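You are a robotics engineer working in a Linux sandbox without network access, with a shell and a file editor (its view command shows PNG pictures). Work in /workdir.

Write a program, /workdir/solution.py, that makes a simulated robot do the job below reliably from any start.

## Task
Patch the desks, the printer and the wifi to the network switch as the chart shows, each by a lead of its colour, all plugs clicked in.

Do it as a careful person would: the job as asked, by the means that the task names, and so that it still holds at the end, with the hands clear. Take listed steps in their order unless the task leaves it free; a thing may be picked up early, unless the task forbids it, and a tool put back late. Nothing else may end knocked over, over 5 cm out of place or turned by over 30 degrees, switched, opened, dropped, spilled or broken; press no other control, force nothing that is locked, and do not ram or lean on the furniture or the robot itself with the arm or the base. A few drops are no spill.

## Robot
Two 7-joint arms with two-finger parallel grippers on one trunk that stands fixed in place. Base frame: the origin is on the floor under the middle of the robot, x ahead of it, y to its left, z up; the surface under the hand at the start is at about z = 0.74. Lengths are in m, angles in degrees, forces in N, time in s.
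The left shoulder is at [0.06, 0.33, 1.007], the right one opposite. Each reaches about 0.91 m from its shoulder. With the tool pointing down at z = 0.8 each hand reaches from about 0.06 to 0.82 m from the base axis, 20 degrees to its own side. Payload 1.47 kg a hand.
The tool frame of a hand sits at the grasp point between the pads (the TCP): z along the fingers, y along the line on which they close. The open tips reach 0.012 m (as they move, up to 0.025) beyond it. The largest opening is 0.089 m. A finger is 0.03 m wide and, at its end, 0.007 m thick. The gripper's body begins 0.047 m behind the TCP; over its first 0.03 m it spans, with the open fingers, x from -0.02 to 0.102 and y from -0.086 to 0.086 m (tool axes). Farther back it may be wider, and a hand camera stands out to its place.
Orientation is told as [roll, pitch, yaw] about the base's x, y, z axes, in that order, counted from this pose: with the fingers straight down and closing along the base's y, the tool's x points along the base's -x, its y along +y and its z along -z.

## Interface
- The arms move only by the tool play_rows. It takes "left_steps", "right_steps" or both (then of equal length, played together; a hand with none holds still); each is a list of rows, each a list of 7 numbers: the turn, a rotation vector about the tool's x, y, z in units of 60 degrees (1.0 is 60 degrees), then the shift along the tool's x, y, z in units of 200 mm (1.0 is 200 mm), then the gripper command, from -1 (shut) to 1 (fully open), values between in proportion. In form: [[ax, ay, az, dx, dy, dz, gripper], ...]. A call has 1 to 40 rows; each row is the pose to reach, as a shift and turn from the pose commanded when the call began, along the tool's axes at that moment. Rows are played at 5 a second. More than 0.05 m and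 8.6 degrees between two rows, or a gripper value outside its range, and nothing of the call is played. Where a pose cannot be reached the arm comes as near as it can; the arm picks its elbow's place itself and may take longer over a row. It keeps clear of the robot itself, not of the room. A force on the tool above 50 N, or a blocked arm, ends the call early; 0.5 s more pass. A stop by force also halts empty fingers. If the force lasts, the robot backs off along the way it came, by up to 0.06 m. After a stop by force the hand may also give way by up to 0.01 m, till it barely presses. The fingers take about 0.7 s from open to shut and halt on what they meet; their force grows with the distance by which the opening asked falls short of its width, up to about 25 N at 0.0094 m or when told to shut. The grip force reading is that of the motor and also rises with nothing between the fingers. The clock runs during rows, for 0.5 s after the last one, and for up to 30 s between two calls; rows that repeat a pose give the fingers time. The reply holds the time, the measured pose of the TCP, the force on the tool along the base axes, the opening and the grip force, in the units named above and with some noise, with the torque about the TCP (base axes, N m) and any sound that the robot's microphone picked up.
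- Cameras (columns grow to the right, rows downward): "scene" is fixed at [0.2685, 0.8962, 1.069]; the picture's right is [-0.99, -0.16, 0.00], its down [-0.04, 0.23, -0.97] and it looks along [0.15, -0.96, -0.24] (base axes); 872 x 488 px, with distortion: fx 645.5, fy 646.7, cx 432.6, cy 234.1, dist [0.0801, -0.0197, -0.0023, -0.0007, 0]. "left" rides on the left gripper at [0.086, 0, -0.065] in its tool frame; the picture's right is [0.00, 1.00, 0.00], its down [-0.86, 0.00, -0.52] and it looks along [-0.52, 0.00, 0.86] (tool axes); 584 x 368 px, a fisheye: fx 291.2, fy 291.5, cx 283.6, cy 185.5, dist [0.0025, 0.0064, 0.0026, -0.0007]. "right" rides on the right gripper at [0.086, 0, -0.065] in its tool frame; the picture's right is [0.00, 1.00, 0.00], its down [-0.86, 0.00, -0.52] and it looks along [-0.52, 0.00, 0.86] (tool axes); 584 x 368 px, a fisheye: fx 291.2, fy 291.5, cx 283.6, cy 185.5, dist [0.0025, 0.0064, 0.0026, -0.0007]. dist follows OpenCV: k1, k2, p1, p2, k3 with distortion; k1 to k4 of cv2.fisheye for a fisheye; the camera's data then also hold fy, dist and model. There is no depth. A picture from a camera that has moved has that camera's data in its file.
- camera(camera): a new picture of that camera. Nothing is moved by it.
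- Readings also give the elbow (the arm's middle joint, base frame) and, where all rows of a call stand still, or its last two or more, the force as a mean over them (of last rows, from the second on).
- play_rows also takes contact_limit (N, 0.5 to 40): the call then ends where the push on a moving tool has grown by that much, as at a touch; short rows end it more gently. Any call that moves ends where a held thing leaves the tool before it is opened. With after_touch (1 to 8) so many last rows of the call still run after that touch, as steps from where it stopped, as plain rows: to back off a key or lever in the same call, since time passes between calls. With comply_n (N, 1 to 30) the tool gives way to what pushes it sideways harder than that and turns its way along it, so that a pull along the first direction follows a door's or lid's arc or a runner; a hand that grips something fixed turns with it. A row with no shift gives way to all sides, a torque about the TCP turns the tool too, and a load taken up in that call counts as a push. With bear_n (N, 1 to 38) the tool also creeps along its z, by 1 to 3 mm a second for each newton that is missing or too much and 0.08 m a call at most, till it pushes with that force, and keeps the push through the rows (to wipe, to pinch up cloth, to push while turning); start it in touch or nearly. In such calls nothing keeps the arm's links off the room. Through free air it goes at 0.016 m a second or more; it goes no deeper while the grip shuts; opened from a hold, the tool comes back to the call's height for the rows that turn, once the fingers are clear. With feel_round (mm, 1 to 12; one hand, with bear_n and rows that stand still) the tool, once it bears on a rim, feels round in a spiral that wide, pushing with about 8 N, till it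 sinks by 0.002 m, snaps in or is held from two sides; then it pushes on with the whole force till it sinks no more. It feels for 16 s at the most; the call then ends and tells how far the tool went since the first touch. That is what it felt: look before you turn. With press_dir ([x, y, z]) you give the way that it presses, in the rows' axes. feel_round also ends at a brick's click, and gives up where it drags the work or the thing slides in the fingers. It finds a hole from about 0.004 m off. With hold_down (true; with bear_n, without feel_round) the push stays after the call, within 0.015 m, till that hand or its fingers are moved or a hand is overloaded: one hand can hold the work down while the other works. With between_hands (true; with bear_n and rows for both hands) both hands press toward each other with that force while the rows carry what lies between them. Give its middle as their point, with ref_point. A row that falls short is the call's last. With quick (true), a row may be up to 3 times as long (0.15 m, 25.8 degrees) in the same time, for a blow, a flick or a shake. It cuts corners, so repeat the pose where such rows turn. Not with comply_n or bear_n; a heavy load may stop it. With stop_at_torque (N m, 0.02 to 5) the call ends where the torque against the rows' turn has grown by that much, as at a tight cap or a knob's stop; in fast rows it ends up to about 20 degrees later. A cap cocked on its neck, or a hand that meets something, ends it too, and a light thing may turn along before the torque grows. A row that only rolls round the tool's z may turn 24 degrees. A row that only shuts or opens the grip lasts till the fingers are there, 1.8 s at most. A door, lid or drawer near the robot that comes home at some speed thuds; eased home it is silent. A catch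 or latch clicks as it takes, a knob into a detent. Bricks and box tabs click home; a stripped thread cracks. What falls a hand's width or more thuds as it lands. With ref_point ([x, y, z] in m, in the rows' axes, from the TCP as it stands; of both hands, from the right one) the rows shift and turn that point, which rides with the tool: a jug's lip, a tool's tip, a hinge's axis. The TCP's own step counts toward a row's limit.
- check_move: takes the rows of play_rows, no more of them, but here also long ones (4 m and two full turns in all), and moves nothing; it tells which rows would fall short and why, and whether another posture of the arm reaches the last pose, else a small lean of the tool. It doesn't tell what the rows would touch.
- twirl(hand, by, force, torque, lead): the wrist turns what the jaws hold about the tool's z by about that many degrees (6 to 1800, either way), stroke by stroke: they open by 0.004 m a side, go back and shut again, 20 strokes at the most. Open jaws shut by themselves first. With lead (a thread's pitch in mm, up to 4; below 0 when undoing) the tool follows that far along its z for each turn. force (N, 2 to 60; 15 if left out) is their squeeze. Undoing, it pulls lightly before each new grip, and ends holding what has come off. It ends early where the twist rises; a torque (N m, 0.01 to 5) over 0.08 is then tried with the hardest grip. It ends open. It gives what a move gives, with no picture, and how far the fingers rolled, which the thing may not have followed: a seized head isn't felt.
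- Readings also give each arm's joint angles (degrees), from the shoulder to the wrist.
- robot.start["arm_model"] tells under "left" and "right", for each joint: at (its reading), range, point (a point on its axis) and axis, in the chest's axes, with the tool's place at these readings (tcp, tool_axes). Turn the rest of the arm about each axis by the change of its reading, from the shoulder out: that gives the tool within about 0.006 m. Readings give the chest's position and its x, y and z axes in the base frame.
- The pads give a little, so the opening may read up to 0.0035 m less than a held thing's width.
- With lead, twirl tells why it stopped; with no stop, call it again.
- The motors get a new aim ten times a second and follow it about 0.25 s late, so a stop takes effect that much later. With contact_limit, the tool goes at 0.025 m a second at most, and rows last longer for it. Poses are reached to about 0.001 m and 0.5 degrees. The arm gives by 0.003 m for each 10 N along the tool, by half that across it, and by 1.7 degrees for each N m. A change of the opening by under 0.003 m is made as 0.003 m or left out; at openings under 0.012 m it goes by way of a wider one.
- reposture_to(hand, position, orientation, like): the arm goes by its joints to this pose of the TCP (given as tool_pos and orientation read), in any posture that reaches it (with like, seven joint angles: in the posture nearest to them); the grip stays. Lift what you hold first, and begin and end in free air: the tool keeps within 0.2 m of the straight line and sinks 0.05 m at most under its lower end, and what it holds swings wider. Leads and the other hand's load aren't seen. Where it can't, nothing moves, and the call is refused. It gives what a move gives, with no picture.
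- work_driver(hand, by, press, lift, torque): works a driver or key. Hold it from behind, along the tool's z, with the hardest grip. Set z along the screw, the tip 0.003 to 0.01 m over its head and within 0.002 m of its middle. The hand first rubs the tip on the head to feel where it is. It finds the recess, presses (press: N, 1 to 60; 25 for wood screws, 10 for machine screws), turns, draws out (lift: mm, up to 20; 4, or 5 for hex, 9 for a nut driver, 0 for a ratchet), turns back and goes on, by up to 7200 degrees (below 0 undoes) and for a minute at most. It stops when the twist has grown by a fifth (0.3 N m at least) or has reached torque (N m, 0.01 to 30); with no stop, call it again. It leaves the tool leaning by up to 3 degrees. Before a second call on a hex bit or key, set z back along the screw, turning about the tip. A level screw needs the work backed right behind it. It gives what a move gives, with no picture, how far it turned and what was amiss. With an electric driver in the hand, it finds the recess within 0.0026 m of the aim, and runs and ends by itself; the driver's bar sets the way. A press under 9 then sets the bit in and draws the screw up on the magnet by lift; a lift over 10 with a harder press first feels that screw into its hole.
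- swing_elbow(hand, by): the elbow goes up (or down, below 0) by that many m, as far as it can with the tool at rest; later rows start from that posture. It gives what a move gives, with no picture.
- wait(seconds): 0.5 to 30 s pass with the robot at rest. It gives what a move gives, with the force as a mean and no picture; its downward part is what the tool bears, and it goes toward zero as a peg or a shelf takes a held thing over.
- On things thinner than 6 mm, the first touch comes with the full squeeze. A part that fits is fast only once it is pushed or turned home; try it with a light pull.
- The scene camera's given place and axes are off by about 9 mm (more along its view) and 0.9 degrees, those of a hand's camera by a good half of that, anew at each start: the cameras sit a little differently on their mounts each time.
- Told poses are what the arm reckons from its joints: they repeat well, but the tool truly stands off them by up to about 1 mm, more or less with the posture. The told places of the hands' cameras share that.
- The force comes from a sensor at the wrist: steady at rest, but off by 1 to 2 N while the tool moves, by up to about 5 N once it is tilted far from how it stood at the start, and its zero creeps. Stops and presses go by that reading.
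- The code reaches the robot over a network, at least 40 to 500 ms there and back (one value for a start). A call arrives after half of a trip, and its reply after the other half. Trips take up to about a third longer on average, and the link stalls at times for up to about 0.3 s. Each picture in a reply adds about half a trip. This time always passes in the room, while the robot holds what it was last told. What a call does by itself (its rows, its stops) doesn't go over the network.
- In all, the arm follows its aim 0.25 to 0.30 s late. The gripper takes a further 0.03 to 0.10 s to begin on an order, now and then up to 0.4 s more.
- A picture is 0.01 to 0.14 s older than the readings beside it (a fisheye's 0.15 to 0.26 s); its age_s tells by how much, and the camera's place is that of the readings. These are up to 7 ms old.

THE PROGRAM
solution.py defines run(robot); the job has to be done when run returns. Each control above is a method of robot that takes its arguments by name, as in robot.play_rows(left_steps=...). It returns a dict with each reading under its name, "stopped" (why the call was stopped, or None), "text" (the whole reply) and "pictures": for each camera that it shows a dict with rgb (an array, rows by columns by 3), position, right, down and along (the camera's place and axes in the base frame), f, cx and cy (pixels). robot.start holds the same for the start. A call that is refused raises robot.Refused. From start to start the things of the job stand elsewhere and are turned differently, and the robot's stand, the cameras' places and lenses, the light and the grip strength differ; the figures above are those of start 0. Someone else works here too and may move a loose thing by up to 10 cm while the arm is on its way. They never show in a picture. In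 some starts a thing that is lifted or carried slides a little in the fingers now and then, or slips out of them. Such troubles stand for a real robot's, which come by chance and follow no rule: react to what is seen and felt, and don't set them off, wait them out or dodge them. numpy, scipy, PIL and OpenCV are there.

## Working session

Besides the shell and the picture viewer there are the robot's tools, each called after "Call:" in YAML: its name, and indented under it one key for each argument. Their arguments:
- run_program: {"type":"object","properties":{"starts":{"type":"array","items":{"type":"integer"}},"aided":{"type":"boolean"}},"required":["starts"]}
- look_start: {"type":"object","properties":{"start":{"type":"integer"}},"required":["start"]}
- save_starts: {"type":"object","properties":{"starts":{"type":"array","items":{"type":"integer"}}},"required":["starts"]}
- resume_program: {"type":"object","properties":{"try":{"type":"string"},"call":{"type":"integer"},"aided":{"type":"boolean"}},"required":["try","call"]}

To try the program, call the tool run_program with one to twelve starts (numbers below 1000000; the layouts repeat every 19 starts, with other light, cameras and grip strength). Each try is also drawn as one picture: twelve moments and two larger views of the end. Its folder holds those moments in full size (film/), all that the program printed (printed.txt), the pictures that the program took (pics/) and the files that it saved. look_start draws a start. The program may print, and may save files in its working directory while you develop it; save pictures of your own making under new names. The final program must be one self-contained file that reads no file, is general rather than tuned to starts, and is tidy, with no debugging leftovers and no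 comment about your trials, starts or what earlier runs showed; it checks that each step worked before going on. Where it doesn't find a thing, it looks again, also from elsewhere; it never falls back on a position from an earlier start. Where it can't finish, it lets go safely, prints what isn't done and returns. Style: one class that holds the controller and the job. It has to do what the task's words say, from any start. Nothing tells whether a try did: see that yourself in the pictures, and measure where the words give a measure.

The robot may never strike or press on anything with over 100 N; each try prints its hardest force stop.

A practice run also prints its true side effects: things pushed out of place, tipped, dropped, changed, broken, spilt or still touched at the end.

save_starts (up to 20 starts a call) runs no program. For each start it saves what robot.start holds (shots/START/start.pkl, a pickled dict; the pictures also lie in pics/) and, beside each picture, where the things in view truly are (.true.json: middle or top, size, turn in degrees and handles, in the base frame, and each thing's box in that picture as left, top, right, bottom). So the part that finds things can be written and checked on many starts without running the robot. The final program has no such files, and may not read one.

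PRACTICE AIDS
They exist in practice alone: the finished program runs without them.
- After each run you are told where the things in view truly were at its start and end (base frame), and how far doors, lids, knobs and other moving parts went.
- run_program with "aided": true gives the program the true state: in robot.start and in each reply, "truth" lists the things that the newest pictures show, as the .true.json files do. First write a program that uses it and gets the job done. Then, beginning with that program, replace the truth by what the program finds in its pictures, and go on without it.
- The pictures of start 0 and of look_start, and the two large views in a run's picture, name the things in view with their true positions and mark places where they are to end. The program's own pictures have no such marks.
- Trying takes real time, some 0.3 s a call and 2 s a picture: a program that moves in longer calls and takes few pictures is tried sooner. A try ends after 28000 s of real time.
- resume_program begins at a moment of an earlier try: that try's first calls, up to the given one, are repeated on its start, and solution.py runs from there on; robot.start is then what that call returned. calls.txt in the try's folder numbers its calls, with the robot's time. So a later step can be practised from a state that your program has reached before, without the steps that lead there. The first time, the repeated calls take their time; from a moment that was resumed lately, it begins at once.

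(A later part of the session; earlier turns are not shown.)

```bash
cd /workdir && cat src/d_plan.py
```

```text
# ---------------------------------------------------------------- room for the hands

def stretch(hand, pose):
    """How far the wrist is from the shoulder with a hand at a pose."""
    axis = tool_axes(*pose[3:])[:, 2]
    offset = pose[:3] - WRIST * axis - SHOULDER * [1, SIDE[hand], 1]
    return np.hypot(offset @ axis, np.linalg.norm(np.cross(offset, axis)) - WRIST_CRANK)


def reaches(hand, pose):
    """Whether a hand can stand at a pose, clear of both shoulders.

    A hand that is turned inward of its arm makes the elbow swing out, on the right toward the file rack.
    """
    own, other = (pose[:2] - SHOULDER[:2] * [1, side] for side in (SIDE[hand], -SIDE[hand]))
    least = max(28 - 90 * np.hypot(*own), {"left": -12, "right": 6}[hand])
    return (stretch(hand, pose) < REACH and np.hypot(*own) > 0.23 and np.hypot(*other) > 0.275 and SIDE[hand] * pose[1] > -0.25
            and least < SIDE[hand] * (pose[5] - heading_of(own)) < 300)


@functools.cache
def gripper_points():
    """Points all over the fingers, their links, the gripper's body, its camera and the wrist, in the tool frame."""
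    blocks = (((-0.015, 0.015), 0.025, (-0.018, TIP_LENGTH)), ((-0.02, 0.02), 0.05, (-0.04, -0.03)),
              ((-0.022, 0.022), 0.066, (-0.06, -0.042)), ((-0.035, 0.035), 0.053, (-0.2, -0.047)),
              ((-0.055, 0.0), 0.04, (-0.2, -0.083)), ((0.035, 0.115), 0.025, (-0.12, -0.045)),
              ((-0.05, 0.05), 0.05, (-WRIST - 0.05, -WRIST)))
    return np.vstack([lattice(np.linspace(*x, 5), np.linspace(-y, y, 7), np.linspace(*z, 2)) for x, y, z in blocks])


def gripper_at(pose):
    return pose[:3] + gripper_points() @ tool_axes(*pose[3:]).T


def hand_balls(hand, pose):
    """The middles and radii of balls that cover the fingers, the camera, the gripper and the forearm."""
    local = np.array([[0, 0, 0], [0.09, 0, -0.08], *[[0, 0, -back] for back in np.linspace(0.06, WRIST + 0.02, 6)]])
    middles = pose[:3] + local @ tool_axes(*pose[3:]).T
    forearm = np.outer([0.05, 0.1, 0.15, 0.2], direction(heading_of(SHOULDER * [1, SIDE[hand], 1] - middles[-1])))
    return np.vstack([middles, middles[-1] + forearm]), np.repeat([0.03, 0.035, 0.058], [1, 1, 10])


def hands_apart(hand, pose, other_pose, margin=0.01):
    """Whether a hand can come down to a pose beside the other one, each on its own side."""
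    others, other_radii = hand_balls(OTHER[hand], other_pose)
    middles, radii = hand_balls(hand, pose)
    lifts = np.linspace(0, max(TRAVEL_Z - pose[2], 0), 4)[:, None, None, None] * UP
    gaps = np.linalg.norm(middles[:, None] + lifts - others, axis=-1) - radii[:, None] - other_radii
    return gaps.min() > margin and SIDE[hand] * (pose[1] - other_pose[1]) > 0.02


def leaning(pose, grasp, angle):
    """A pose with the hand of this grasp leaning toward its own side."""
    return np.array([*pose[:3], SIDE[grasp.hand] * (angle if grasp.flip else -angle), *pose[4:]])


def without(bench, plugs):
    """The bench with these plugs and their halves of the cord taken off it."""
    kept = np.ones(bench.filled.shape[:2], np.uint8)
    for plug in plugs:
        cells = plan_cells(bench, np.vstack([plug.pose[:2] + 0.01 * direction(plug.pose[5])[:2], plug.cord]))
        cv2.polylines(kept, [cells], False, 0, 6)
        cv2.polylines(kept, [cells[:2]], False, 0, 10)
    return SimpleNamespace(**{**vars(bench), "filled": bench.filled * kept[..., None]})


def clutter(bench, pose, opening, core):
    """The volume of leads, in cubic mm, in the way of fingers that come down round a core this wide."""
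    spots = lattice(np.linspace(-0.016, 0.016, 17), np.arange(core / 2 + 0.003, opening / 2 + 0.013, 0.002),
                    np.arange(0.004, 0.05, 0.004))
    spots = spots[(spots[:, 1] < opening / 2 + 0.0075) | (spots[:, 2] > 0.014)]
    axes = np.array([direction(pose[5]), direction(pose[5] + 90), UP])
    return 16 * filled_at(bench, pose[:3] - TIP_LENGTH * UP + np.vstack([spots, spots * [1, -1, 1]]) @ axes).sum()


def room_plan(bench, height=1.0):
    """For each place, the distance to the nearest lead under some height."""
    return distances(bench, cv2.blur(bench.filled[:, :, :round(height / bench.cell[2])].max(2), (2, 2)) > 0.4)


def cramp(bench, room, poses):
    """How cramped plugs would lie at these x, y and headings, from 0 to 1."""
    forward = np.stack([np.cos(np.radians(poses[..., 2])), np.sin(np.radians(poses[..., 2]))], -1)
    along = poses[..., None, :2] + np.array([-0.025, -0.01, 0.005, 0.02])[:, None] * forward[..., None, :]
    return np.clip(1 - np.minimum(plan_at(bench, room, along), plan_at(bench, bench.off_arcs, along)) / 0.035, 0, 1).mean(-1)


def arc_outline(ports):
    """The corners of the blunt V in which a patched lead hangs between two ports, the left one first."""
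    left, right = (port[:2] for port in ports)
    sag = np.sqrt(max((CORD_LENGTH / 2 - 0.015) ** 2 - np.sum((left - right) ** 2) / 4, 0))
    apex = (left + right) / 2 - [0.042 + sag, 0]
    return np.array([left, left - [0.064, 0], apex + [0, 0.016], apex - [0, 0.016], right - [0.064, 0], right])
```

```bash
cd /workdir && sed -n 1,380p src/e_job.py
```

```text
# ---------------------------------------------------------------- the controller and the job

class Patcher:
    """Moves the two arms and patches the leads.

    A tool pose is x, y, z, roll, pitch and yaw; its yaw counts on past half a turn.
    """

    def __init__(self, robot):
        self.robot, self.reply, self.sounds = robot, robot.start, ""
        self.pose = {hand: np.zeros(6) for hand in HANDS}
        self.pose = {hand: self.measured(hand) for hand in HANDS}
        self.opening = dict.fromkeys(HANDS, LOOK_OPENING)
        self.mounts = {hand: np.zeros(6) for hand in HANDS}
        self.boxes, self.middle, self.labels, self.jobs = {}, None, {}, []
        self.tried = []         # places of earlier grasps that did not patch a lead
        self.in_hand = None     # where the lead that is being worked on was last laid

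    # ------------------------------------------------------------ moving

    def measured(self, hand):
        pose = np.array([*self.reply[f"{hand}_tool_pos"], *self.reply[f"{hand}_orientation"]], float)
        pose[5] = self.pose[hand][5] + wrap(pose[5] - self.pose[hand][5])
        return pose

    def force(self, hand):
        return np.array(self.reply[f"{hand}_ft_force"], float)

    def width(self, hand):
        return self.reply[f"{hand}_opening"]

    def row(self, hand, pose):
        axes = tool_axes(*self.pose[hand][3:])
        turn = Rotation.from_matrix(axes.T @ tool_axes(*pose[3:])).as_rotvec(degrees=True)
        shift = axes.T @ (pose[:3] - self.pose[hand][:3])
        return [*map(float, turn / 60), *map(float, shift / 0.2), 2 * self.opening[hand] / FULL_OPENING - 1]

    def move(self, routes, step=0.045, hold=1, pressing=False, **limits):
        """Take the hands through their poses in straight lines; false if they were stopped or fell short.

        Unless a hand is pressing, and so stands off its aim, its pose is then read anew.
        """
        stops = np.array([[self.pose[hand], *route, *route[-1:] * (max(map(len, routes.values())) - len(route))]
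                          for hand, route in routes.items()]).swapaxes(0, 1)
        path = []
        for start, end in itertools.pairwise(stops):
            count = np.linalg.norm((end - start).reshape(-1, 2, 3), axis=-1) / [step, min(600 * step, 8)]
            path += list(np.linspace(start, end, int(np.ceil(max(count.max(), 1))) + 1)[1:])
        path = np.array(path + path[-1:] * hold)
        self.sounds = ""
        for first in range(0, len(path), 20):
            parts = dict(zip(routes, path[first:first + 20].swapaxes(0, 1)))
            self.reply = self.robot.play_rows(
                **{f"{hand}_steps": [self.row(hand, pose) for pose in part] for hand, part in parts.items()}, **limits)
            self.sounds += " ".join(line for line in self.reply["text"].splitlines() if "heard" in line)
            for hand, part in parts.items():
                self.pose[hand] = part[-1]
            stopped = self.reply["stopped"] or "out of reach" in self.reply["text"]
            if stopped:
                break
        if stopped or not pressing:
            self.pose.update({hand: self.measured(hand) for hand in routes})
        return not stopped

    def go(self, hand, *route, **options):
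        return self.move({hand: route}, **options)

    def travel(self, poses, **options):
        """Take the hands through free air, over the file rack if it is in the way; after a stop, up."""
        lines = {hand: np.linspace(self.pose[hand], pose, 16) for hand, pose in poses.items()}
        blocked = [k for k, pose in enumerate(lines.get("right", [])) if self.middle is not None and self.in_rack(pose)]
        stops = [max(blocked[0] - 1, 0), min(blocked[-1] + 1, 15)] if blocked else []
        routes = {hand: [*(at_height(pose, PARKING_Z) if hand == "right" else pose for pose in line[stops]), line[-1]]
                  for hand, line in lines.items()}
        arrived = self.move(routes, **options)
        if self.reply["stopped"]:
            self.move({hand: [self.pose[hand] + [0, 0, 0.05, 0, 0, 0]] for hand in poses}, step=0.01)
        elbow = self.reply["right_elbow"]
        if self.middle is not None and elbow[1] < self.middle[1] + RACK[1, 1] + 0.05 and elbow[2] < PARKING_Z + 0.1:
            with contextlib.suppress(self.robot.Refused):
                self.reply = self.robot.swing_elbow(hand="right", by=0.15)
        return arrived

    def grip(self, hand, opening):
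        self.opening[hand] = opening
        self.go(hand, self.pose[hand], hold=0, pressing=True)

    def holding(self, hand):
        return self.opening[hand] == 0 and self.width(hand) > 0.002

    def carry(self, routes):
        """Move gently among the leads; if something catches, go a little back and give false."""
        for poses in zip(*routes.values()):
            starts = dict(self.pose)
            if not self.move({hand: [pose] for hand, pose in zip(routes, poses)}, step=0.02, hold=0, contact_limit=4):
                backs = {hand: starts[hand] - self.pose[hand] for hand in routes}
                self.move({hand: [self.pose[hand] + back * 0.02 / max(np.linalg.norm(back[:3]), 0.02)]
                           for hand, back in backs.items()}, step=0.01, hold=0)
                return False
        return True

    def rise(self, hand):
        """Take the empty hand up out of the leads, trying to each side if a cord clings to it."""
        for aside in (0, 90, -90, 180):
            if self.carry({hand: [at_height(self.pose[hand], max(self.pose[hand][2], CARRY_Z))]}):
                return
            pose = self.pose[hand] + [*(0.02 * direction(aside)), 0, 0, 0]
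            if self.gripper_clear(pose):
                self.carry({hand: [pose]})

    def lower(self, hand, pose):
        """Go gently down to a pose, or till something is touched and then a little back."""
        if not self.go(hand, pose, step=0.004, hold=0, contact_limit=3):
            self.go(hand, self.pose[hand] + [0, 0, 0.0008, 0, 0, 0], hold=0)

    def parking(self, hand):
        return np.array([0.36, SIDE[hand] * 0.42, PARKING_Z, 0, 0, SIDE[hand] * 60])

    def park(self):
        """Take both hands aside and raise the elbows, which creep outward as the arms work."""
        self.move({hand: [at_height(self.pose[hand], max(self.pose[hand][2], TRAVEL_Z))] for hand in HANDS}, hold=0)
        if not any(self.travel({hand: self.parking(hand) for hand in HANDS}) for _ in range(3)):
            return
        for hand in HANDS:
            if np.abs(np.array(self.reply[f"{hand}_joint angles"])[[2, 4]]).max() > 15:
                pose = [*map(float, self.parking(hand))]
                with contextlib.suppress(self.robot.Refused):
                    self.reply = self.robot.reposture_to(hand=hand, position=pose[:3], orientation=pose[3:], like=ELBOW_UP)
                self.pose[hand] = self.measured(hand)

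    def in_rack(self, pose):
        points = gripper_at(pose) - self.middle
        return np.all((points > RACK[0]) & (points < RACK[1]), axis=1).any()

    def gripper_clear(self, pose, margin=0.003):
        """Whether the gripper keeps off the boxes and the file rack at a pose."""
        return not (self.in_rack(pose) or any(inside_box(box, gripper_at(pose), margin).any() for box in self.boxes.values()))

    def can_stand(self, hand, pose):
        """Whether a hand can go to a pose, beside the other one if that is holding a plug."""
        return (reaches(hand, pose) and self.gripper_clear(pose)
                and (not self.holding(OTHER[hand]) or hands_apart(hand, pose, self.pose[OTHER[hand]])))

    # ------------------------------------------------------------ looking

    def look(self, hand):
        view = make_view(self.robot.camera(camera=hand)["pictures"][hand], self.mounts[hand])
        view.hand, view.opening = hand, self.width(hand)
        return view

    def look_at_leads(self, hand):
        return add_layers(self.look(hand), self.boxes, self.middle, self.measured(hand))

    def camera_pose(self, centre, pitch, yaw=0.0):
        """The tool pose that puts the hand's camera at a place."""
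        return np.array([*(centre - tool_axes(0, pitch, yaw) @ CAMERA_IN_TOOL), 0, pitch, yaw])

    def find_boxes(self):
        """Find the panel and the switch, calibrate the cameras on them and note their labels."""
        for back, aside in ((0, 0), (0.06, 0.08), (0.06, -0.08), (0.12, 0)):
            self.move({hand: [[0.42 - back, 0.04 + aside + SIDE[hand] * 0.16, 0.96, 0, -30, 0]] for hand in HANDS}, hold=2)
            views = [self.look(hand) for hand in HANDS]
            matches, boxes = zip(*[find_box(view, BOX_OF[view.hand]) for view in views])
            if matches[0] < 0.7 or matches[1] < 0.4 or boxes[0][1] - boxes[1][1] < 0.9 * BOX_SIZE[1]:
                continue
            boxes = dict(zip(HANDS, boxes))
            for distance, pitch, yaw in ((0.20, -30, 0), (0.19, -25, 22), (0.19, -25, -15), (0.19, -5, 0)):
                sight = tool_axes(0, pitch - 20, yaw)[:, 2]
                self.move({hand: [self.camera_pose(boxes[hand][:3] - distance * sight, pitch, yaw)] for hand in HANDS}, hold=2)
                views += [self.look(hand) for hand in HANDS]
                if len(views) == 4:
                    boxes = {view.hand: find_box(view, BOX_OF[view.hand])[1] for view in views[2:]}
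            boxes, mounts, agreed = calibrate(views, {BOX_OF[hand]: boxes[hand] for hand in HANDS}, self.mounts)
            if min(agreed.values()) >= 2 * PORTS:
                self.boxes, self.mounts = boxes, mounts
                self.middle = (boxes["panel"][:3] + boxes["switch"][:3]) / 2 - PORT_HEIGHT * UP
                for hand, kind in BOX_OF.items():
                    close = [remount(view, mounts[hand]) for view in views[2:] if view.hand == hand]
                    self.labels[kind] = port_labels(close, boxes[kind], kind)
                return True
        return False

    def find_jobs(self):
        """Read the chart behind the boxes until two pictures agree."""
        readings = []
        for hand, aside, height, pitch in (("left", 0, 0.35, -54), ("left", 0.03, 0.34, -58), ("left", -0.03, 0.37, -50),
                                           ("right", 0, 0.35, -54), ("right", -0.03, 0.34, -58), ("right", 0.03, 0.37, -50)):
            self.travel({OTHER[hand]: self.parking(OTHER[hand])})
            self.travel({hand: np.array([*(self.middle + [-0.10, aside, height]), 0, pitch, 0])}, hold=2)
            jobs = read_chart(self.look(hand), self.middle, self.labels)
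            if jobs and jobs in readings:
                self.jobs = jobs
                break
            readings.append(jobs)
        return bool(self.jobs)

    def map_from(self, views):
        arcs = [self.arc(job) for job in self.jobs if len(job.seated) == 2]
        return map_bench(views, self.middle, arcs)

    def survey(self, attempt):
        """Map the leads from ten places over the bench, which shift from one attempt to the next."""
        shift = 0.02 * min(attempt, 1) * direction(135 * attempt) - [0.01, 0.01, 0] * np.sign([attempt] * 3)
        self.opening = dict.fromkeys(HANDS, LOOK_OPENING)
        self.park()
        views = []
        for x, y, pitch in ((-0.07, 0.35, 13), (-0.20, 0.25, -6), (-0.13, 0.13, 20), (-0.34, 0.13, 6), (-0.29, 0.31, 10)):
            poses = {}
            for hand in HANDS:
                for nearer in np.arange(0, 0.3, 0.01):
                    centre = self.middle + (shift + [x - nearer, y + nearer / 4, 0.29]) * [1, SIDE[hand], 1]
                    bearing = SIDE[hand] * heading_of(centre + [0.08, 0, 0] - SHOULDER * [1, SIDE[hand], 1])
                    poses[hand] = self.camera_pose(centre, pitch, SIDE[hand] * max(bearing + 12, 0))
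                    if stretch(hand, poses[hand]) < REACH:
                        break
            self.travel(poses, hold=2)
            views += [self.look_at_leads(hand) for hand in HANDS]
        return self.map_from(views)

    def look_round(self, hand, pose):
        """Map the surroundings of a grasp with one hand's camera."""
        poses = [self.camera_pose(np.array([*(pose[:2] + 0.085 * direction(pose[5] + side)[:2]), TABLE_Z + 0.23]), 0, pose[5])
                 - [*(0.04 * direction(pose[5])), 0, 0, 0] for side in (0, 60, 120, 180, -120, -60)]
        poses = [at_height(pose, TRAVEL_Z), *filter(functools.partial(self.can_stand, hand), poses)]
        views = []
        for k in np.unique(np.linspace(0, len(poses) - 1, 4).round().astype(int)):
            self.travel({hand: poses[k]}, hold=2)
            views.append(self.look_at_leads(hand))
        return self.map_from(views)

    def port(self, job, kind):
        return port_place(self.boxes[kind], job.ports[kind])

    def arc(self, job):
        return arc_outline([self.port(job, kind) for kind in self.boxes])

    def seated_pose(self, job, kind):
        heading = self.boxes[kind][3]
        return np.array([*(self.port(job, kind) - (NOSE_TIP - SEATED_DEPTH) * direction(heading)), 0, 0, heading])

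    def seated_poses(self, colour):
        return [self.seated_pose(job, kind) for job in self.jobs if job.colour == colour for kind in job.seated]

    def check_seated(self, bench):
        """Reopen the ports that are seen to have lost their plugs."""
        for job in self.jobs:
            for kind in list(job.seated):
                body = self.seated_pose(job, kind)[:3] + lattice([-0.008, -0.004, 0.0], [-0.003, 0.003], [0.0])
                sights = [colours_at(view, body) for view in bench.views if len(steep_part(view, body))]
                shown = [colours.sum(-1).mean() for colours, seen in sights if seen.all()]
                if len(shown) >= 2 and np.median(shown) < 0.25:
                    job.seated.remove(kind)

    def find_leads(self, bench):
        """The leads that are still to be patched; one that is seated at one end has its job."""
        leads = []
        for colour in range(len(COLOURS)):
            jobs = [job for job in self.jobs if job.colour == colour and len(job.seated) < 2]
            if not jobs:
                continue
            count = sum(2 - len(job.seated) for job in jobs)
            plugs = find_plugs(bench, colour, count, self.seated_poses(colour))
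            anchors = [SimpleNamespace(colour=colour, pose=self.seated_pose(job, *job.seated), job=job) for job in jobs if job.seated]
            found = []
            for plug, other, sure in pair_plugs(bench, anchors + plugs, sum(plug.score > 0.5 for plug in plugs) == count):
                lead = make_lead(plug, other, sure)
                if hasattr(plug, "job"):
                    lead.job, lead.plugs = plug.job, {hand: other for hand in HANDS if BOX_OF[hand] not in plug.job.seated}
                if not hasattr(other, "job"):
                    found.append(lead)
            if len(found) < len(jobs) and not anchors and (guesses := find_stray(bench, colour, found) or find_half(bench, plugs)):
                found.append(make_lead(*guesses, False))
            leads += found
        return leads

    # ------------------------------------------------------------ planning

    def ill_luck(self, pose):
        return 0.6 * sum(np.linalg.norm(pose[:2] - place) < 0.012 for place in self.tried)

    def stances(self, hand, place, heading, tilt=0):
        """The half turns and poses with which a hand can close on a thing lying along a heading."""
        for flip in (0, SIDE[hand] * 180):
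            pose = np.array([*place, 0, tilt if flip else -tilt, wrap(heading) + flip])
            if self.can_stand(hand, pose):
                yield flip, pose

    def plan_grasp(self, bench, hand, plug, job, daring=1):
        """A hand's best grasp on a plug, or none if the fingers have no room."""
        tilt = 0 if stretch(hand, self.seated_pose(job, BOX_OF[hand]) + [0, 0, GRIP_HEIGHT, 0, 0, 0]) < REACH else FAR_TILT
        grasps = []
        for back, back_cost in ((0.0085, 0), (0.0045, 0.15), (0.0125, 0.1)):
            place = plug.pose[:3] - back * direction(plug.pose[5]) + GRIP_HEIGHT * UP
            for (flip, pose), (opening, opening_cost) in itertools.product(
                    self.stances(hand, place, plug.pose[5], tilt), ((0.028, 0), (0.023, 0.1), (0.019, 0.3))):
                risk = clutter(bench, pose, opening, BODY[1]) / 150 + self.ill_luck(pose)
                if risk < daring:
                    grasps.append(SimpleNamespace(hand=hand, plug=plug, flip=flip, pose=pose, opening=opening, back=back, pitch=tilt,
                                                  cost=risk + back_cost + opening_cost + 0.4 * bool(flip)))
        return min(grasps, key=lambda grasp: grasp.cost, default=None)

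    def plan_swing(self, first, second, bend):
        """The route that takes the first plug up and aside, its hand leaning out of the second one's way."""
        hand, side = first.hand, SIDE[first.hand]
        route = [at_height(first.pose, SWING_Z) + [*(0.012 * direction(heading_of(bend - first.pose[:2]))), 0, 0, 0]]
        coming = 0.8 * at_height(second.pose, TRAVEL_Z) + 0.2 * self.parking(second.hand)
        for angle in range(0, 91, 5):
            route.append(turned(route[0], bend, side * angle) - [0, 0, 0, 0, 0, 0.5 * side * angle])
            end = leaning(route[-1], first, LEAN)
            if not self.can_stand(hand, route[-1]):
                return None
            if (np.linalg.norm(end[:2] - second.pose[:2]) > SPREAD and self.can_stand(hand, end)
                    and all(hands_apart(second.hand, pose, end, 0.035) for pose in (second.pose, coming))):
                return [route[0], route[len(route) // 2], end]
        return None

    def plan_pickup(self, bench, lead):
        """A grasp on each loose plug, and the first plug's swing."""
        job = self.job_for(lead)
        if lead.job:
            grasp = self.plan_grasp(bench, *next(iter(lead.plugs.items())), job)
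            return grasp and SimpleNamespace(grasps=[grasp], swing=[], cost=grasp.cost)
        if not lead.sure or min(plan_at(bench, bench.off_arcs, plug.pose) for plug in lead.plugs.values()) < 0.01:
            return None
        plans = []
        for hand, plug in lead.plugs.items():
            other = lead.plugs[OTHER[hand]]
            first = self.plan_grasp(bench, hand, plug, job)
            second = first and self.plan_grasp(without(bench, [plug]), OTHER[hand], other, job)
            swing = second and self.plan_swing(first, second, lead.bend)
            if swing:
                cost = (first.cost + second.cost + 2 * np.linalg.norm((swing[-1] - swing[0])[:2])
                        + 2 * underneath(bench, plug.cord[:-8], other.cord[:-8]))
                plans.append(SimpleNamespace(grasps=[first, second], swing=swing, cost=cost))
        return min(plans, key=lambda plan: plan.cost, default=None)

    def cord_holds(self, bench, colour, cord, indices):
        """The grasps on a cord at those of these points where it is seen on the table; among the patched leads they cost more."""
        heights = cord_heights(bench, cord)
        for k in indices:
            if np.isnan(heights[k]) or cord[k, 0] < bench.edge or plan_at(bench, bench.plans, cord[k])[colour] < 0.4:
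                continue
            heading = heading_of(cord[k - 2] - cord[k + 2])
            bend = abs(wrap(heading_of(cord[k - 3] - cord[k]) - heading_of(cord[k] - cord[k + 3])))
            for hand, aside in itertools.product(HANDS, (0, 0.0025, -0.0025)):
                place = [*cord[k], max(heights[k] - 0.005, TABLE_Z - 0.001) + TIP_LENGTH] + aside * direction(heading + 90)
                for flip, pose in self.stances(hand, place, heading):
                    cost = (clutter(bench, pose, 0.014, 0.008) / 150 + self.ill_luck(pose) + bend / 60 + 40 * abs(aside)
                            + 0.3 * bool(flip) - 0.5 * SIDE[hand] * pose[1] + 60 * max(0.025 - plan_at(bench, bench.off_arcs, pose), 0))
                    yield SimpleNamespace(hand=hand, pose=pose, opening=0.014, index=k, cost=cost)

    def can_follow(self, bench, hand, route):
        """Whether a hand can go along a route and down at its end, coming no nearer to the patched leads than it must."""
        off_arcs = plan_at(bench, bench.off_arcs + 0.001, np.linspace(route[:-1], route[1:], 6))
        return (off_arcs[off_arcs > 0].min(initial=1) >= min(off_arcs[0, 0], 0.015)
                and all(self.can_stand(hand, pose) for pose in [*route, at_height(route[-1], TABLE_Z + TIP_LENGTH)]))

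    def plan_shift(self, bench, lead):
        """How to move one of a lead's plugs, by its cord, a little away from the other."""
        plans = []
        for taker, plug in lead.plugs.items():
            room = room_plan(without(bench, [plug]))
            for hold, angle in itertools.product(self.cord_holds(bench, plug.colour, plug.cord, range(3, 14, 2)), range(6, 31, 4)):
                lifted = at_height(hold.pose, hold.pose[2] + 0.025)
                route = [lifted, turned(lifted, lead.bend, SIDE[taker] * angle)]
                end = turned(plug.pose, lead.bend, SIDE[taker] * angle)
                gap = np.linalg.norm(end[:2] - lead.plugs[OTHER[taker]].pose[:2])
                cost = hold.cost + 0.12 * hold.index + 3 * cramp(bench, room, end[[0, 1, 5]]) + 10 * abs(gap - 0.07)
                plans.append(SimpleNamespace(hold=hold, route=route, cost=cost))
        return next((plan for plan in sorted(plans, key=lambda plan: plan.cost) if self.can_follow(bench, plan.hold.hand, plan.route)), None)

    def stage_cost(self, stage):
        """How ill two plugs that lie side by side at an x, y and heading suit both hands."""
        middle, grasps = np.array([*stage[:2], TABLE_Z + TIP_LENGTH]), []
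        for hand, side in SIDE.items():
            stance = next(self.stances(hand, middle + [0.01, -side * 0.01, 0], stage[2] - side * 10), None)
            if not stance:
                return np.inf
```

```bash
cd /workdir && sed -n 381,740p src/e_job.py
```

```text
            pose = np.array([*(middle + 0.03 * direction(stage[2] + side * 90)), 0, 0, stage[2] + stance[0]])
            grasps.append(SimpleNamespace(hand=hand, flip=stance[0], pose=pose))
        bend = stage[:2] - LEAD_LENGTH * direction(stage[2])[:2]
        swings = sum(bool(self.plan_swing(*order, bend)) for order in (grasps, grasps[::-1]))
        return [np.inf, 0.3, 0][swings] + sum(0.4 * bool(grasp.flip) for grasp in grasps) + (stage[2] / 60) ** 2 / 2

    def stages(self):
        """The places and headings from which both hands can take up a lead, and their costs."""
        stages = [*self.middle[:2], 0] + lattice(np.arange(-0.28, -0.07, 0.02), np.arange(-0.33, 0.33, 0.02), np.arange(-75, 76, 15))
        costs = np.array([self.stage_cost(stage) for stage in stages])
        return stages[costs < np.inf], costs[costs < np.inf]

    def plan_lift(self, bench, hold, plugs):
        """The route that lifts a lead by its bend; its plugs are first drawn from under the patched leads."""
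        back = np.array([*direction(heading_of(hold.pose[:2] - np.mean(plugs, axis=0))), 0, 0, 0])
        covered = plan_at(bench, bench.off_arcs, np.linspace(plugs, hold.pose[:2], 10)).min() < 0.005
        for pull in np.array([0.09, 0.06, 0.03, 0]) * covered:
            route = [at_height(hold.pose + part * pull * back, z)
                     for part, z in ((0, hold.pose[2] + 0.03), (0.8, 0.835), (1, DANGLING_Z))]
            if all(self.can_stand(hold.hand, pose) for pose in route):
                return route
        return None

    def plan_relay(self, bench, lead):
        """How to lift a lead by its bend and lay it on a stage, where its plugs come down first."""
        room = room_plan(without(bench, lead.plugs.values()))
        plugs = np.array([plug.pose[:2] for plug in lead.plugs.values()])
        start = plugs.mean(0)
        chord = heading_of(start - lead.bend)
        curl = lead.sure * wrap(heading_of(sum(direction(plug.pose[5]) for plug in lead.plugs.values())) - chord)
        stages, costs = self.stages
        chords, beside = stages[:, 2] - curl, 0.028 * direction(stages[:, 2] + 90).T
        bends = stages[:, :2] - LEAD_LENGTH * direction(chords).T[:, :2]
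        laid = np.linspace(1.1 * stages[:, :2] - 0.1 * bends, bends, 12)
        costs = (costs + 3 * (cramp(bench, room, stages + beside) + cramp(bench, room, stages - beside))
                 + 2 * np.mean(plan_at(bench, room, laid) < 0.025, axis=0)
                 + 100 * np.maximum(0.045 - plan_at(bench, bench.off_arcs, laid).min(0), 0)
                 + np.interp(bench.edge - bends[:, 0], [-0.03, 0, 0.02], [0, 0.6, 100])
                 + 100 * (np.abs(bends[:, 1] - self.middle[1]) > 0.38))
        holds = list(self.cord_holds(bench, lead.colour, lead.cord, range(15, len(lead.cord) - 15, 2)))
        for hold in holds:
            hold.cost += 0.1 * abs(hold.index - len(lead.cord) / 2)
        holds.sort(key=lambda hold: -hold.cost)
        holds = {(hold.hand, hold.pose[5] // 60, 2 * hold.index // len(lead.cord)): hold for hold in holds}.values()
        for hold in holds:
            hold.lift = self.plan_lift(bench, hold, plugs)
        for hold, k in sorted(itertools.product([hold for hold in holds if hold.lift], np.argsort(costs)[:200]),
                              key=lambda pair: pair[0].cost + costs[pair[1]]):
            for turn in wrap(chords[k] - chord) + np.array([0, 360, -360]):
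                end = turned(hold.pose, lead.bend, turn) + [*(bends[k] - lead.bend), 0, 0, 0, 0]
                route = [at_height(end + [*(ahead * direction(chords[k])), 0, 0, 0], z) for ahead, z in LAYING]
                if all(self.can_stand(hold.hand, pose) for pose in route):
                    return SimpleNamespace(hold=hold, route=hold.lift + route, cost=hold.cost + costs[k])
        return None

    def plan_move(self, bench, lead):
        """A lead that cannot be picked up has its plugs parted if they touch; else it is drawn into the clear."""
        places = np.array([plug.pose[:2] for plug in lead.plugs.values()])
        touching = np.linalg.norm(places[0] - places[1]) < 0.028 and plan_at(bench, bench.off_arcs, places).min() > 0.01
        return (lead.sure and touching and self.plan_shift(bench, lead)) or self.plan_relay(bench, lead)

    def job_for(self, lead):
        """A lead's own job, or else the widest open one of its colour, whose cord will cover least."""
        jobs = [job for job in self.jobs if job.colour == lead.colour and not job.seated]
        return lead.job or max(jobs, key=lambda job: np.ptp(self.arc(job)[:, 1]), default=None)

    def rank(self, bench, leads):
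        """Order the leads from the top down; first the one in hand, then those that patched cords will cover."""
        off_zone = distances(bench, zone_plan(bench, [self.arc(job) for job in self.jobs]))
        beneath = np.array([[0 if other is lead else max(underneath(bench, lead.cord, other.cord) - 0.25, 0) for other in leads]
                            for lead in leads])
        urgencies = np.zeros(len(leads))
        for k, lead in enumerate(leads):
            exposed = min(plan_at(bench, off_zone, plug.pose) for plug in lead.plugs.values()) < 0.02
            trapped = plan_at(bench, off_zone, lead.cord).max() < 0.04
            urgencies[k] = 3 * trapped + exposed * (3 + 5 * (np.ptp(self.arc(self.job_for(lead))[:, 1]) - 0.25))
        for k, lead in enumerate(leads):
            lead.pickup = self.plan_pickup(bench, lead)
            in_hand = self.in_hand is not None and np.linalg.norm(lead.cord - self.in_hand, axis=1).min() < 0.025
            lead.cost = ((lead.pickup.cost if lead.pickup else 1) - 50 * bool(lead.job) - 4 * in_hand + 10 * beneath[k].sum()
                         - urgencies[beneath[:, k] > 0.3].max(initial=urgencies[k])
                         + 0.7 * sum(np.linalg.norm(lead.cord - place, axis=1).min() < 0.012 for place in self.tried))
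        return sorted(leads, key=lambda lead: lead.cost)

    # ------------------------------------------------------------ handling

    def approach(self, hand, pose, opening):
        """Bring a hand over a pose while the other one, if empty, keeps aside."""
        self.opening[hand] = opening
        poses = {other: self.parking(other) for other in HANDS if not self.holding(other)}
        above = at_height(pose, max(pose[2] + 0.07, TABLE_Z + 0.105))
        if not (self.travel({**poses, hand: at_height(pose, TRAVEL_Z)}, hold=0) and self.go(hand, above, hold=2)):
            return False
        miss = self.pose[hand] - above
        return np.linalg.norm(miss[:3]) < 0.006 and np.linalg.norm(miss[3:]) < 3

    def take(self, hand, pose):
        """Come down round a thing and shut the fingers; give the width held, or zero if stopped too high."""
        self.lower(hand, pose)
        if self.pose[hand][2] > pose[2] + 0.004:
            return 0.0
        self.grip(hand, 0.0)
        return self.width(hand)

    def let_go(self, hand, opening):
        self.grip(hand, opening)
        self.rise(hand)

    def put_down(self, hand):
        """Lower what a hand holds where it is, and let go."""
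        if self.holding(hand):
            spot = at_height(self.pose[hand], TABLE_Z + TIP_LENGTH + 0.002)
            spot[0] = max(spot[0], self.middle[0] - TABLE_DEPTH + 0.01)
            self.lower(hand, spot)
        self.in_hand = self.pose[hand][:2]
        self.grip(hand, self.width(hand) + 0.01)
        self.carry({hand: [self.pose[hand] + [0, 0, 0.018, 0, 0, 0]]})
        self.let_go(hand, 0.055)

    def pick(self, bench, grasp):
        """Check from above that a plug is still there, and grip it; note its place in the hand."""
        hand, plug = grasp.hand, grasp.plug
        if not self.approach(hand, grasp.pose, grasp.opening):
            return False
        view = self.look_at_leads(hand)
        found = fit_plug([view, *bench.views], plug.colour, plug.pose, 0.6, 5).pose
        if plug_scores([view], plug.colour, found[None])[0] < 0.3:
            return False
        if found[2] < TABLE_Z + 0.0075:
            found[2], found[4] = TABLE_Z + BODY[2] / 2, 0.0
        turn = wrap(found[5] - plug.pose[5])
        pose = np.array([*(found[:3] - grasp.back * direction(found[5]) + GRIP_HEIGHT * UP), *grasp.pose[3:5], grasp.pose[5] + turn])
        self.go(hand, at_height(pose, self.pose[hand][2] - 0.015), hold=0)
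        if not 0.0134 < self.take(hand, pose) < 0.0165:     # narrower, the plug lies on its side
            self.let_go(hand, grasp.opening)
            return False
        offset = (found[:3] - self.measured(hand)[:3]) @ plug_axes(np.array([0, 0, 0, 0, -grasp.pitch, found[5]]))
        grasp.ahead, grasp.below = offset[0], -offset[2]
        return True

    def find_partner(self, grasp, others):
        """Map the second plug of a lead anew, as the first one may have dragged it along, but not up to another lead's."""
        colour, place = grasp.plug.colour, grasp.plug.pose[:2]
        bench = self.look_round(grasp.hand, grasp.pose)
        radius = min([0.11, *(0.6 * np.linalg.norm(other.pose[:2] - place) for other in others if other.colour == colour)])
        plugs = [plug for plug in find_plugs(bench, colour, 3, self.seated_poses(colour))
                 if np.linalg.norm(plug.pose[:2] - place) < radius]
        return bench, min(plugs, key=lambda plug: np.linalg.norm(plug.pose[:2] - place), default=None)

    def pick_up(self, bench, plan, job, others):
        """Take each loose plug of a lead in its hand; give the grasps, or none after laying it back."""
        first, second = plan.grasps[0], plan.grasps[-1]
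        if not self.pick(bench, first):
            return []
        if first is second:
            return [first]
        further = leaning(plan.swing[-1] + 0.4 * (plan.swing[-1] - plan.swing[-2]), first, 2 * LEAN)
        for route in (plan.swing, [further] if self.can_stand(first.hand, further) else []):
            if not (route and self.carry({first.hand: route}) and self.holding(first.hand)):
                break
            near, plug = self.find_partner(second, others)
            grasp = plug and self.plan_grasp(near, second.hand, plug, job, daring=3)
            if grasp and self.pick(near, grasp) and self.holding(first.hand):
                return [first, grasp]
            if self.holding(second.hand):
                self.put_down(second.hand)
            self.go(second.hand, at_height(self.pose[second.hand], TRAVEL_Z))
        self.travel({second.hand: self.parking(second.hand)})
        if self.holding(first.hand):
            spots = np.linspace(plan.swing[0], leaning(plan.swing[2], first, 0), 9)
            room = room_plan(without(bench, [first.plug]))
            self.carry({first.hand: [spots[cramp(bench, room, spots[:, [0, 1, 5]] - [0, 0, first.flip]).argmin()]]})
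        self.put_down(first.hand)
        return []

    def aiming(self, grasp, job, aim):
        """The tool pose that gives the held plug an aim at its port."""
        kind = BOX_OF[grasp.hand]
        heading = self.boxes[kind][3]
        nose = self.port(job, kind) + plug_axes(np.array([0, 0, 0, 0, 0, heading])) @ aim[:3]
        axes = plug_axes(np.array([0, 0, 0, aim[3], aim[4] - grasp.pitch, heading]))
        pitch = np.radians(grasp.pitch)
        place = nose - axes @ [grasp.ahead + NOSE_TIP * np.cos(pitch), 0, -grasp.below - NOSE_TIP * np.sin(pitch)]
        sign = -1 if grasp.flip else 1
        return np.array([*place, sign * aim[3], sign * (aim[4] - grasp.pitch), heading + grasp.flip])

    def push(self, grasp, job, aim):
        """Push the held plug into its port, rocking it if it binds; give its depth, infinite at the click."""
        hand = grasp.hand
        start = self.aiming(grasp, job, aim - 0.004 * INWARD)
        self.go(hand, start, step=0.005)
        rest, give = self.force(hand), np.zeros(5)
        depth, reached, rock, rocks = 0.008, 0.006, 0, [2.5, -2.5, 5, -5, 0, 0, 0]
        while rocks:
            pose = self.aiming(grasp, job, aim + give + [depth, 0, 0, 0, rock] - (depth - reached) * SAG)
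            moved = self.go(hand, pose, step=0.004, hold=0, pressing=True)
            if "snap" in self.sounds:
                return np.inf
            load, reached = self.force(hand) - rest, self.measured(hand)[0] - start[0] - 0.004
            if not moved or reached > SEATED_DEPTH + 0.005 or (-load[0] > 10 and reached < 0.0055):
                break
            if -load[0] > 14:
                rock = rocks.pop(0)
            limit = 18 if reached < CATCH_DEPTH else 24 if len(rocks) > 3 else 34
            depth += min(0.003, (limit + load[0]) / 2000)
            give[1:3] += load[1:] * 0.0002
        self.go(hand, self.measured(hand), start, step=0.004, hold=0)
        return reached

    def push_home(self, grasp, job):
        """Try aims around the one that took the held plug deepest, until it clicks."""
        best, deepest, tried = np.array([0, 0, 0.0005, 0, 0]), -np.inf, []
        for _ in SEARCH:
            aim = next(aim for aim in best + SEARCH if not any(np.allclose(aim, other) for other in tried))
            if not self.gripper_clear(self.aiming(grasp, job, aim + (SEATED_DEPTH - 0.002) * INWARD), 0.0):
                depth = 0.0
            elif (depth := self.push(grasp, job, aim)) > SEATED_DEPTH + 0.005 or self.width(grasp.hand) < 0.011:
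                return depth == np.inf
            if depth > deepest + 0.0007:
                best, deepest = aim, depth
            tried.append(aim)
        return False

    def present(self, grasps, job):
        """Lift the held lead over the others and bring its plugs before their ports, the hands upright."""
        poses = {grasp.hand: self.aiming(grasp, job, np.zeros(5)) for grasp in grasps}
        if not self.carry({hand: [at_height(self.pose[hand], CARRY_Z + 0.02)] for hand in poses}):
            return False
        if len(grasps) == 2 and not (self.carry({hand: [at_height(self.pose[hand], HANGING_Z)] for hand in poses}) and self.travel(
                {hand: at_height(pose - [0.16, 0, 0, 0, 0, 0], HANGING_Z) for hand, pose in poses.items()}, step=0.025)):
            return False
        return self.carry({hand: [at_height(pose - [0.024, 0, 0, 0, 0, 0], CARRY_Z)] for hand, pose in poses.items()})

    def insert(self, grasp, job):
        """Look how a plug lies in the hand, seat it, and let go of it."""
        hand = grasp.hand
        if not grasp.flip:
            self.go(hand, self.pose[hand], hold=0)
            plug_in_hand(self.look(hand), self.measured(hand), grasp)
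        ready = self.aiming(grasp, job, -0.009 * INWARD)
        if not (self.gripper_clear(ready) and self.carry({hand: [at_height(ready, ready[2] + 0.02)]})):
            return False
        self.lower(hand, ready)
        if self.pose[hand][2] > ready[2] + 0.004 or not self.push_home(grasp, job):
            self.carry({hand: [at_height(ready - [0.005, 0, 0, 0, 0, 0], CARRY_Z)]})
            return False
        job.seated.add(BOX_OF[hand])
        self.go(hand, self.measured(hand), hold=0, pressing=True)
        self.let_go(hand, 0.021)
        return True

    def lay_aside(self, grasps, job):
        """Lay what the hands still hold of a lead on the front of the table."""
        routes = {}
        for grasp in grasps:
            hand, side = grasp.hand, SIDE[grasp.hand]
            if self.holding(hand):
                y = self.middle[1] if job.seated else self.middle[1] / 2 + side * 0.14
                routes[hand] = [np.array([self.middle[0] - 0.265, y, CARRY_Z, 0, 0, side * 60 + grasp.flip])]
            else:
                self.let_go(hand, 0.021)
                self.travel({hand: self.parking(hand)})
        if len(routes) == 1 and not job.seated:     # the loose end is lifted out and comes down first
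            (hand, (end,)), = routes.items()
            routes[hand] = [at_height(self.pose[hand], HANGING_Z + 0.1),
                            at_height(end, TABLE_Z + CORD_LENGTH) - [0, SIDE[hand] * 0.28, 0, 0, 0, 0], end]
        if routes and not self.carry(routes):
            self.carry({hand: route[-1:] for hand, route in routes.items()})
        for hand in routes:
            self.put_down(hand)

    def patch_lead(self, bench, lead, leads):
        """Take a lead up by its plugs and seat them."""
        job = self.job_for(lead)
        others = [plug for other in leads if other is not lead for plug in other.plugs.values()]
        grasps = self.pick_up(bench, lead.pickup, job, others)
        if grasps and self.present(grasps, job):
            for grasp in grasps:
                if not (all(self.holding(g.hand) or BOX_OF[g.hand] in job.seated for g in grasps) and self.insert(grasp, job)):
                    break
        if len(job.seated) == 2:
            self.in_hand = None
        else:
            self.tried += [grasp.pose[:2] for grasp in lead.pickup.grasps]
            self.lay_aside(grasps, job)

    def drag(self, plan):
        """Take a lead by its cord along a route, and lay it down."""
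        hand, pose = plan.hold.hand, plan.hold.pose
        self.tried.append(pose[:2])
        if self.approach(hand, pose, plan.hold.opening):
            if 0.002 < self.take(hand, pose) < 0.007:
                self.carry({hand: plan.route})
                self.put_down(hand)
            else:
                self.let_go(hand, plan.hold.opening)

    def unplug(self, job):
        """Take out the one seated plug of a lead whose other plug cannot be got at."""
        hand = next(hand for hand in HANDS if BOX_OF[hand] in job.seated)
        pose = self.seated_pose(job, BOX_OF[hand]) + [-0.0085, 0, GRIP_HEIGHT, 0, 0, 0]
        if self.approach(hand, pose, 0.021) and self.take(hand, pose) > 0.011:
            self.go(hand, pose - [0.035, 0, 0, 0, 0, 0], step=0.004)
            if self.holding(hand):
                job.seated.clear()
        self.lay_aside([SimpleNamespace(hand=hand, flip=0)], job)

    # ------------------------------------------------------------ the job

    def advance(self, bench):
        """Patch a lead, or bring one to where that can be done; false if there is no way."""
        leads = [lead for lead in self.find_leads(bench) if self.job_for(lead)]
        options = []
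        for lead in self.rank(bench, leads):
            if options and lead.cost > min(options)[0]:
                break
            if lead.pickup:
                options.append((lead.cost, len(options), functools.partial(self.patch_lead, bench, lead, leads)))
            elif lead.job:
                options.append((lead.cost, len(options), functools.partial(self.unplug, lead.job)))
            elif plan := self.plan_move(bench, lead):
                options.append((lead.cost + max(plan.cost, 0), len(options), functools.partial(self.drag, plan)))
        if options:
            min(options)[2]()
        return bool(options)

    def patch(self):
        """Work through the chart, surveying the bench before each move and after the last."""
        fruitless = 0
        for _ in range(8 * len(self.jobs)):
            bench = self.survey(fruitless)
            self.check_seated(bench)
            if all(len(job.seated) == 2 for job in self.jobs) or fruitless > 5:
                break
            fruitless = 0 if self.advance(bench) else fruitless + 1

    def run(self):
        if not self.find_boxes():
            print("Not done: the panel and the switch were not found.")
        elif not self.find_jobs():
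            print("Not done: the chart could not be read.")
        else:
            self.patch()
        self.park()
        for job in self.jobs:
            if len(job.seated) < 2:
                print(f"Not done: the {COLOURS[job.colour]} lead from panel port {job.ports['panel'] + 1} "
                      f"to switch port {job.ports['switch'] + 1}.")


def run(robot):
    Patcher(robot).run()
```

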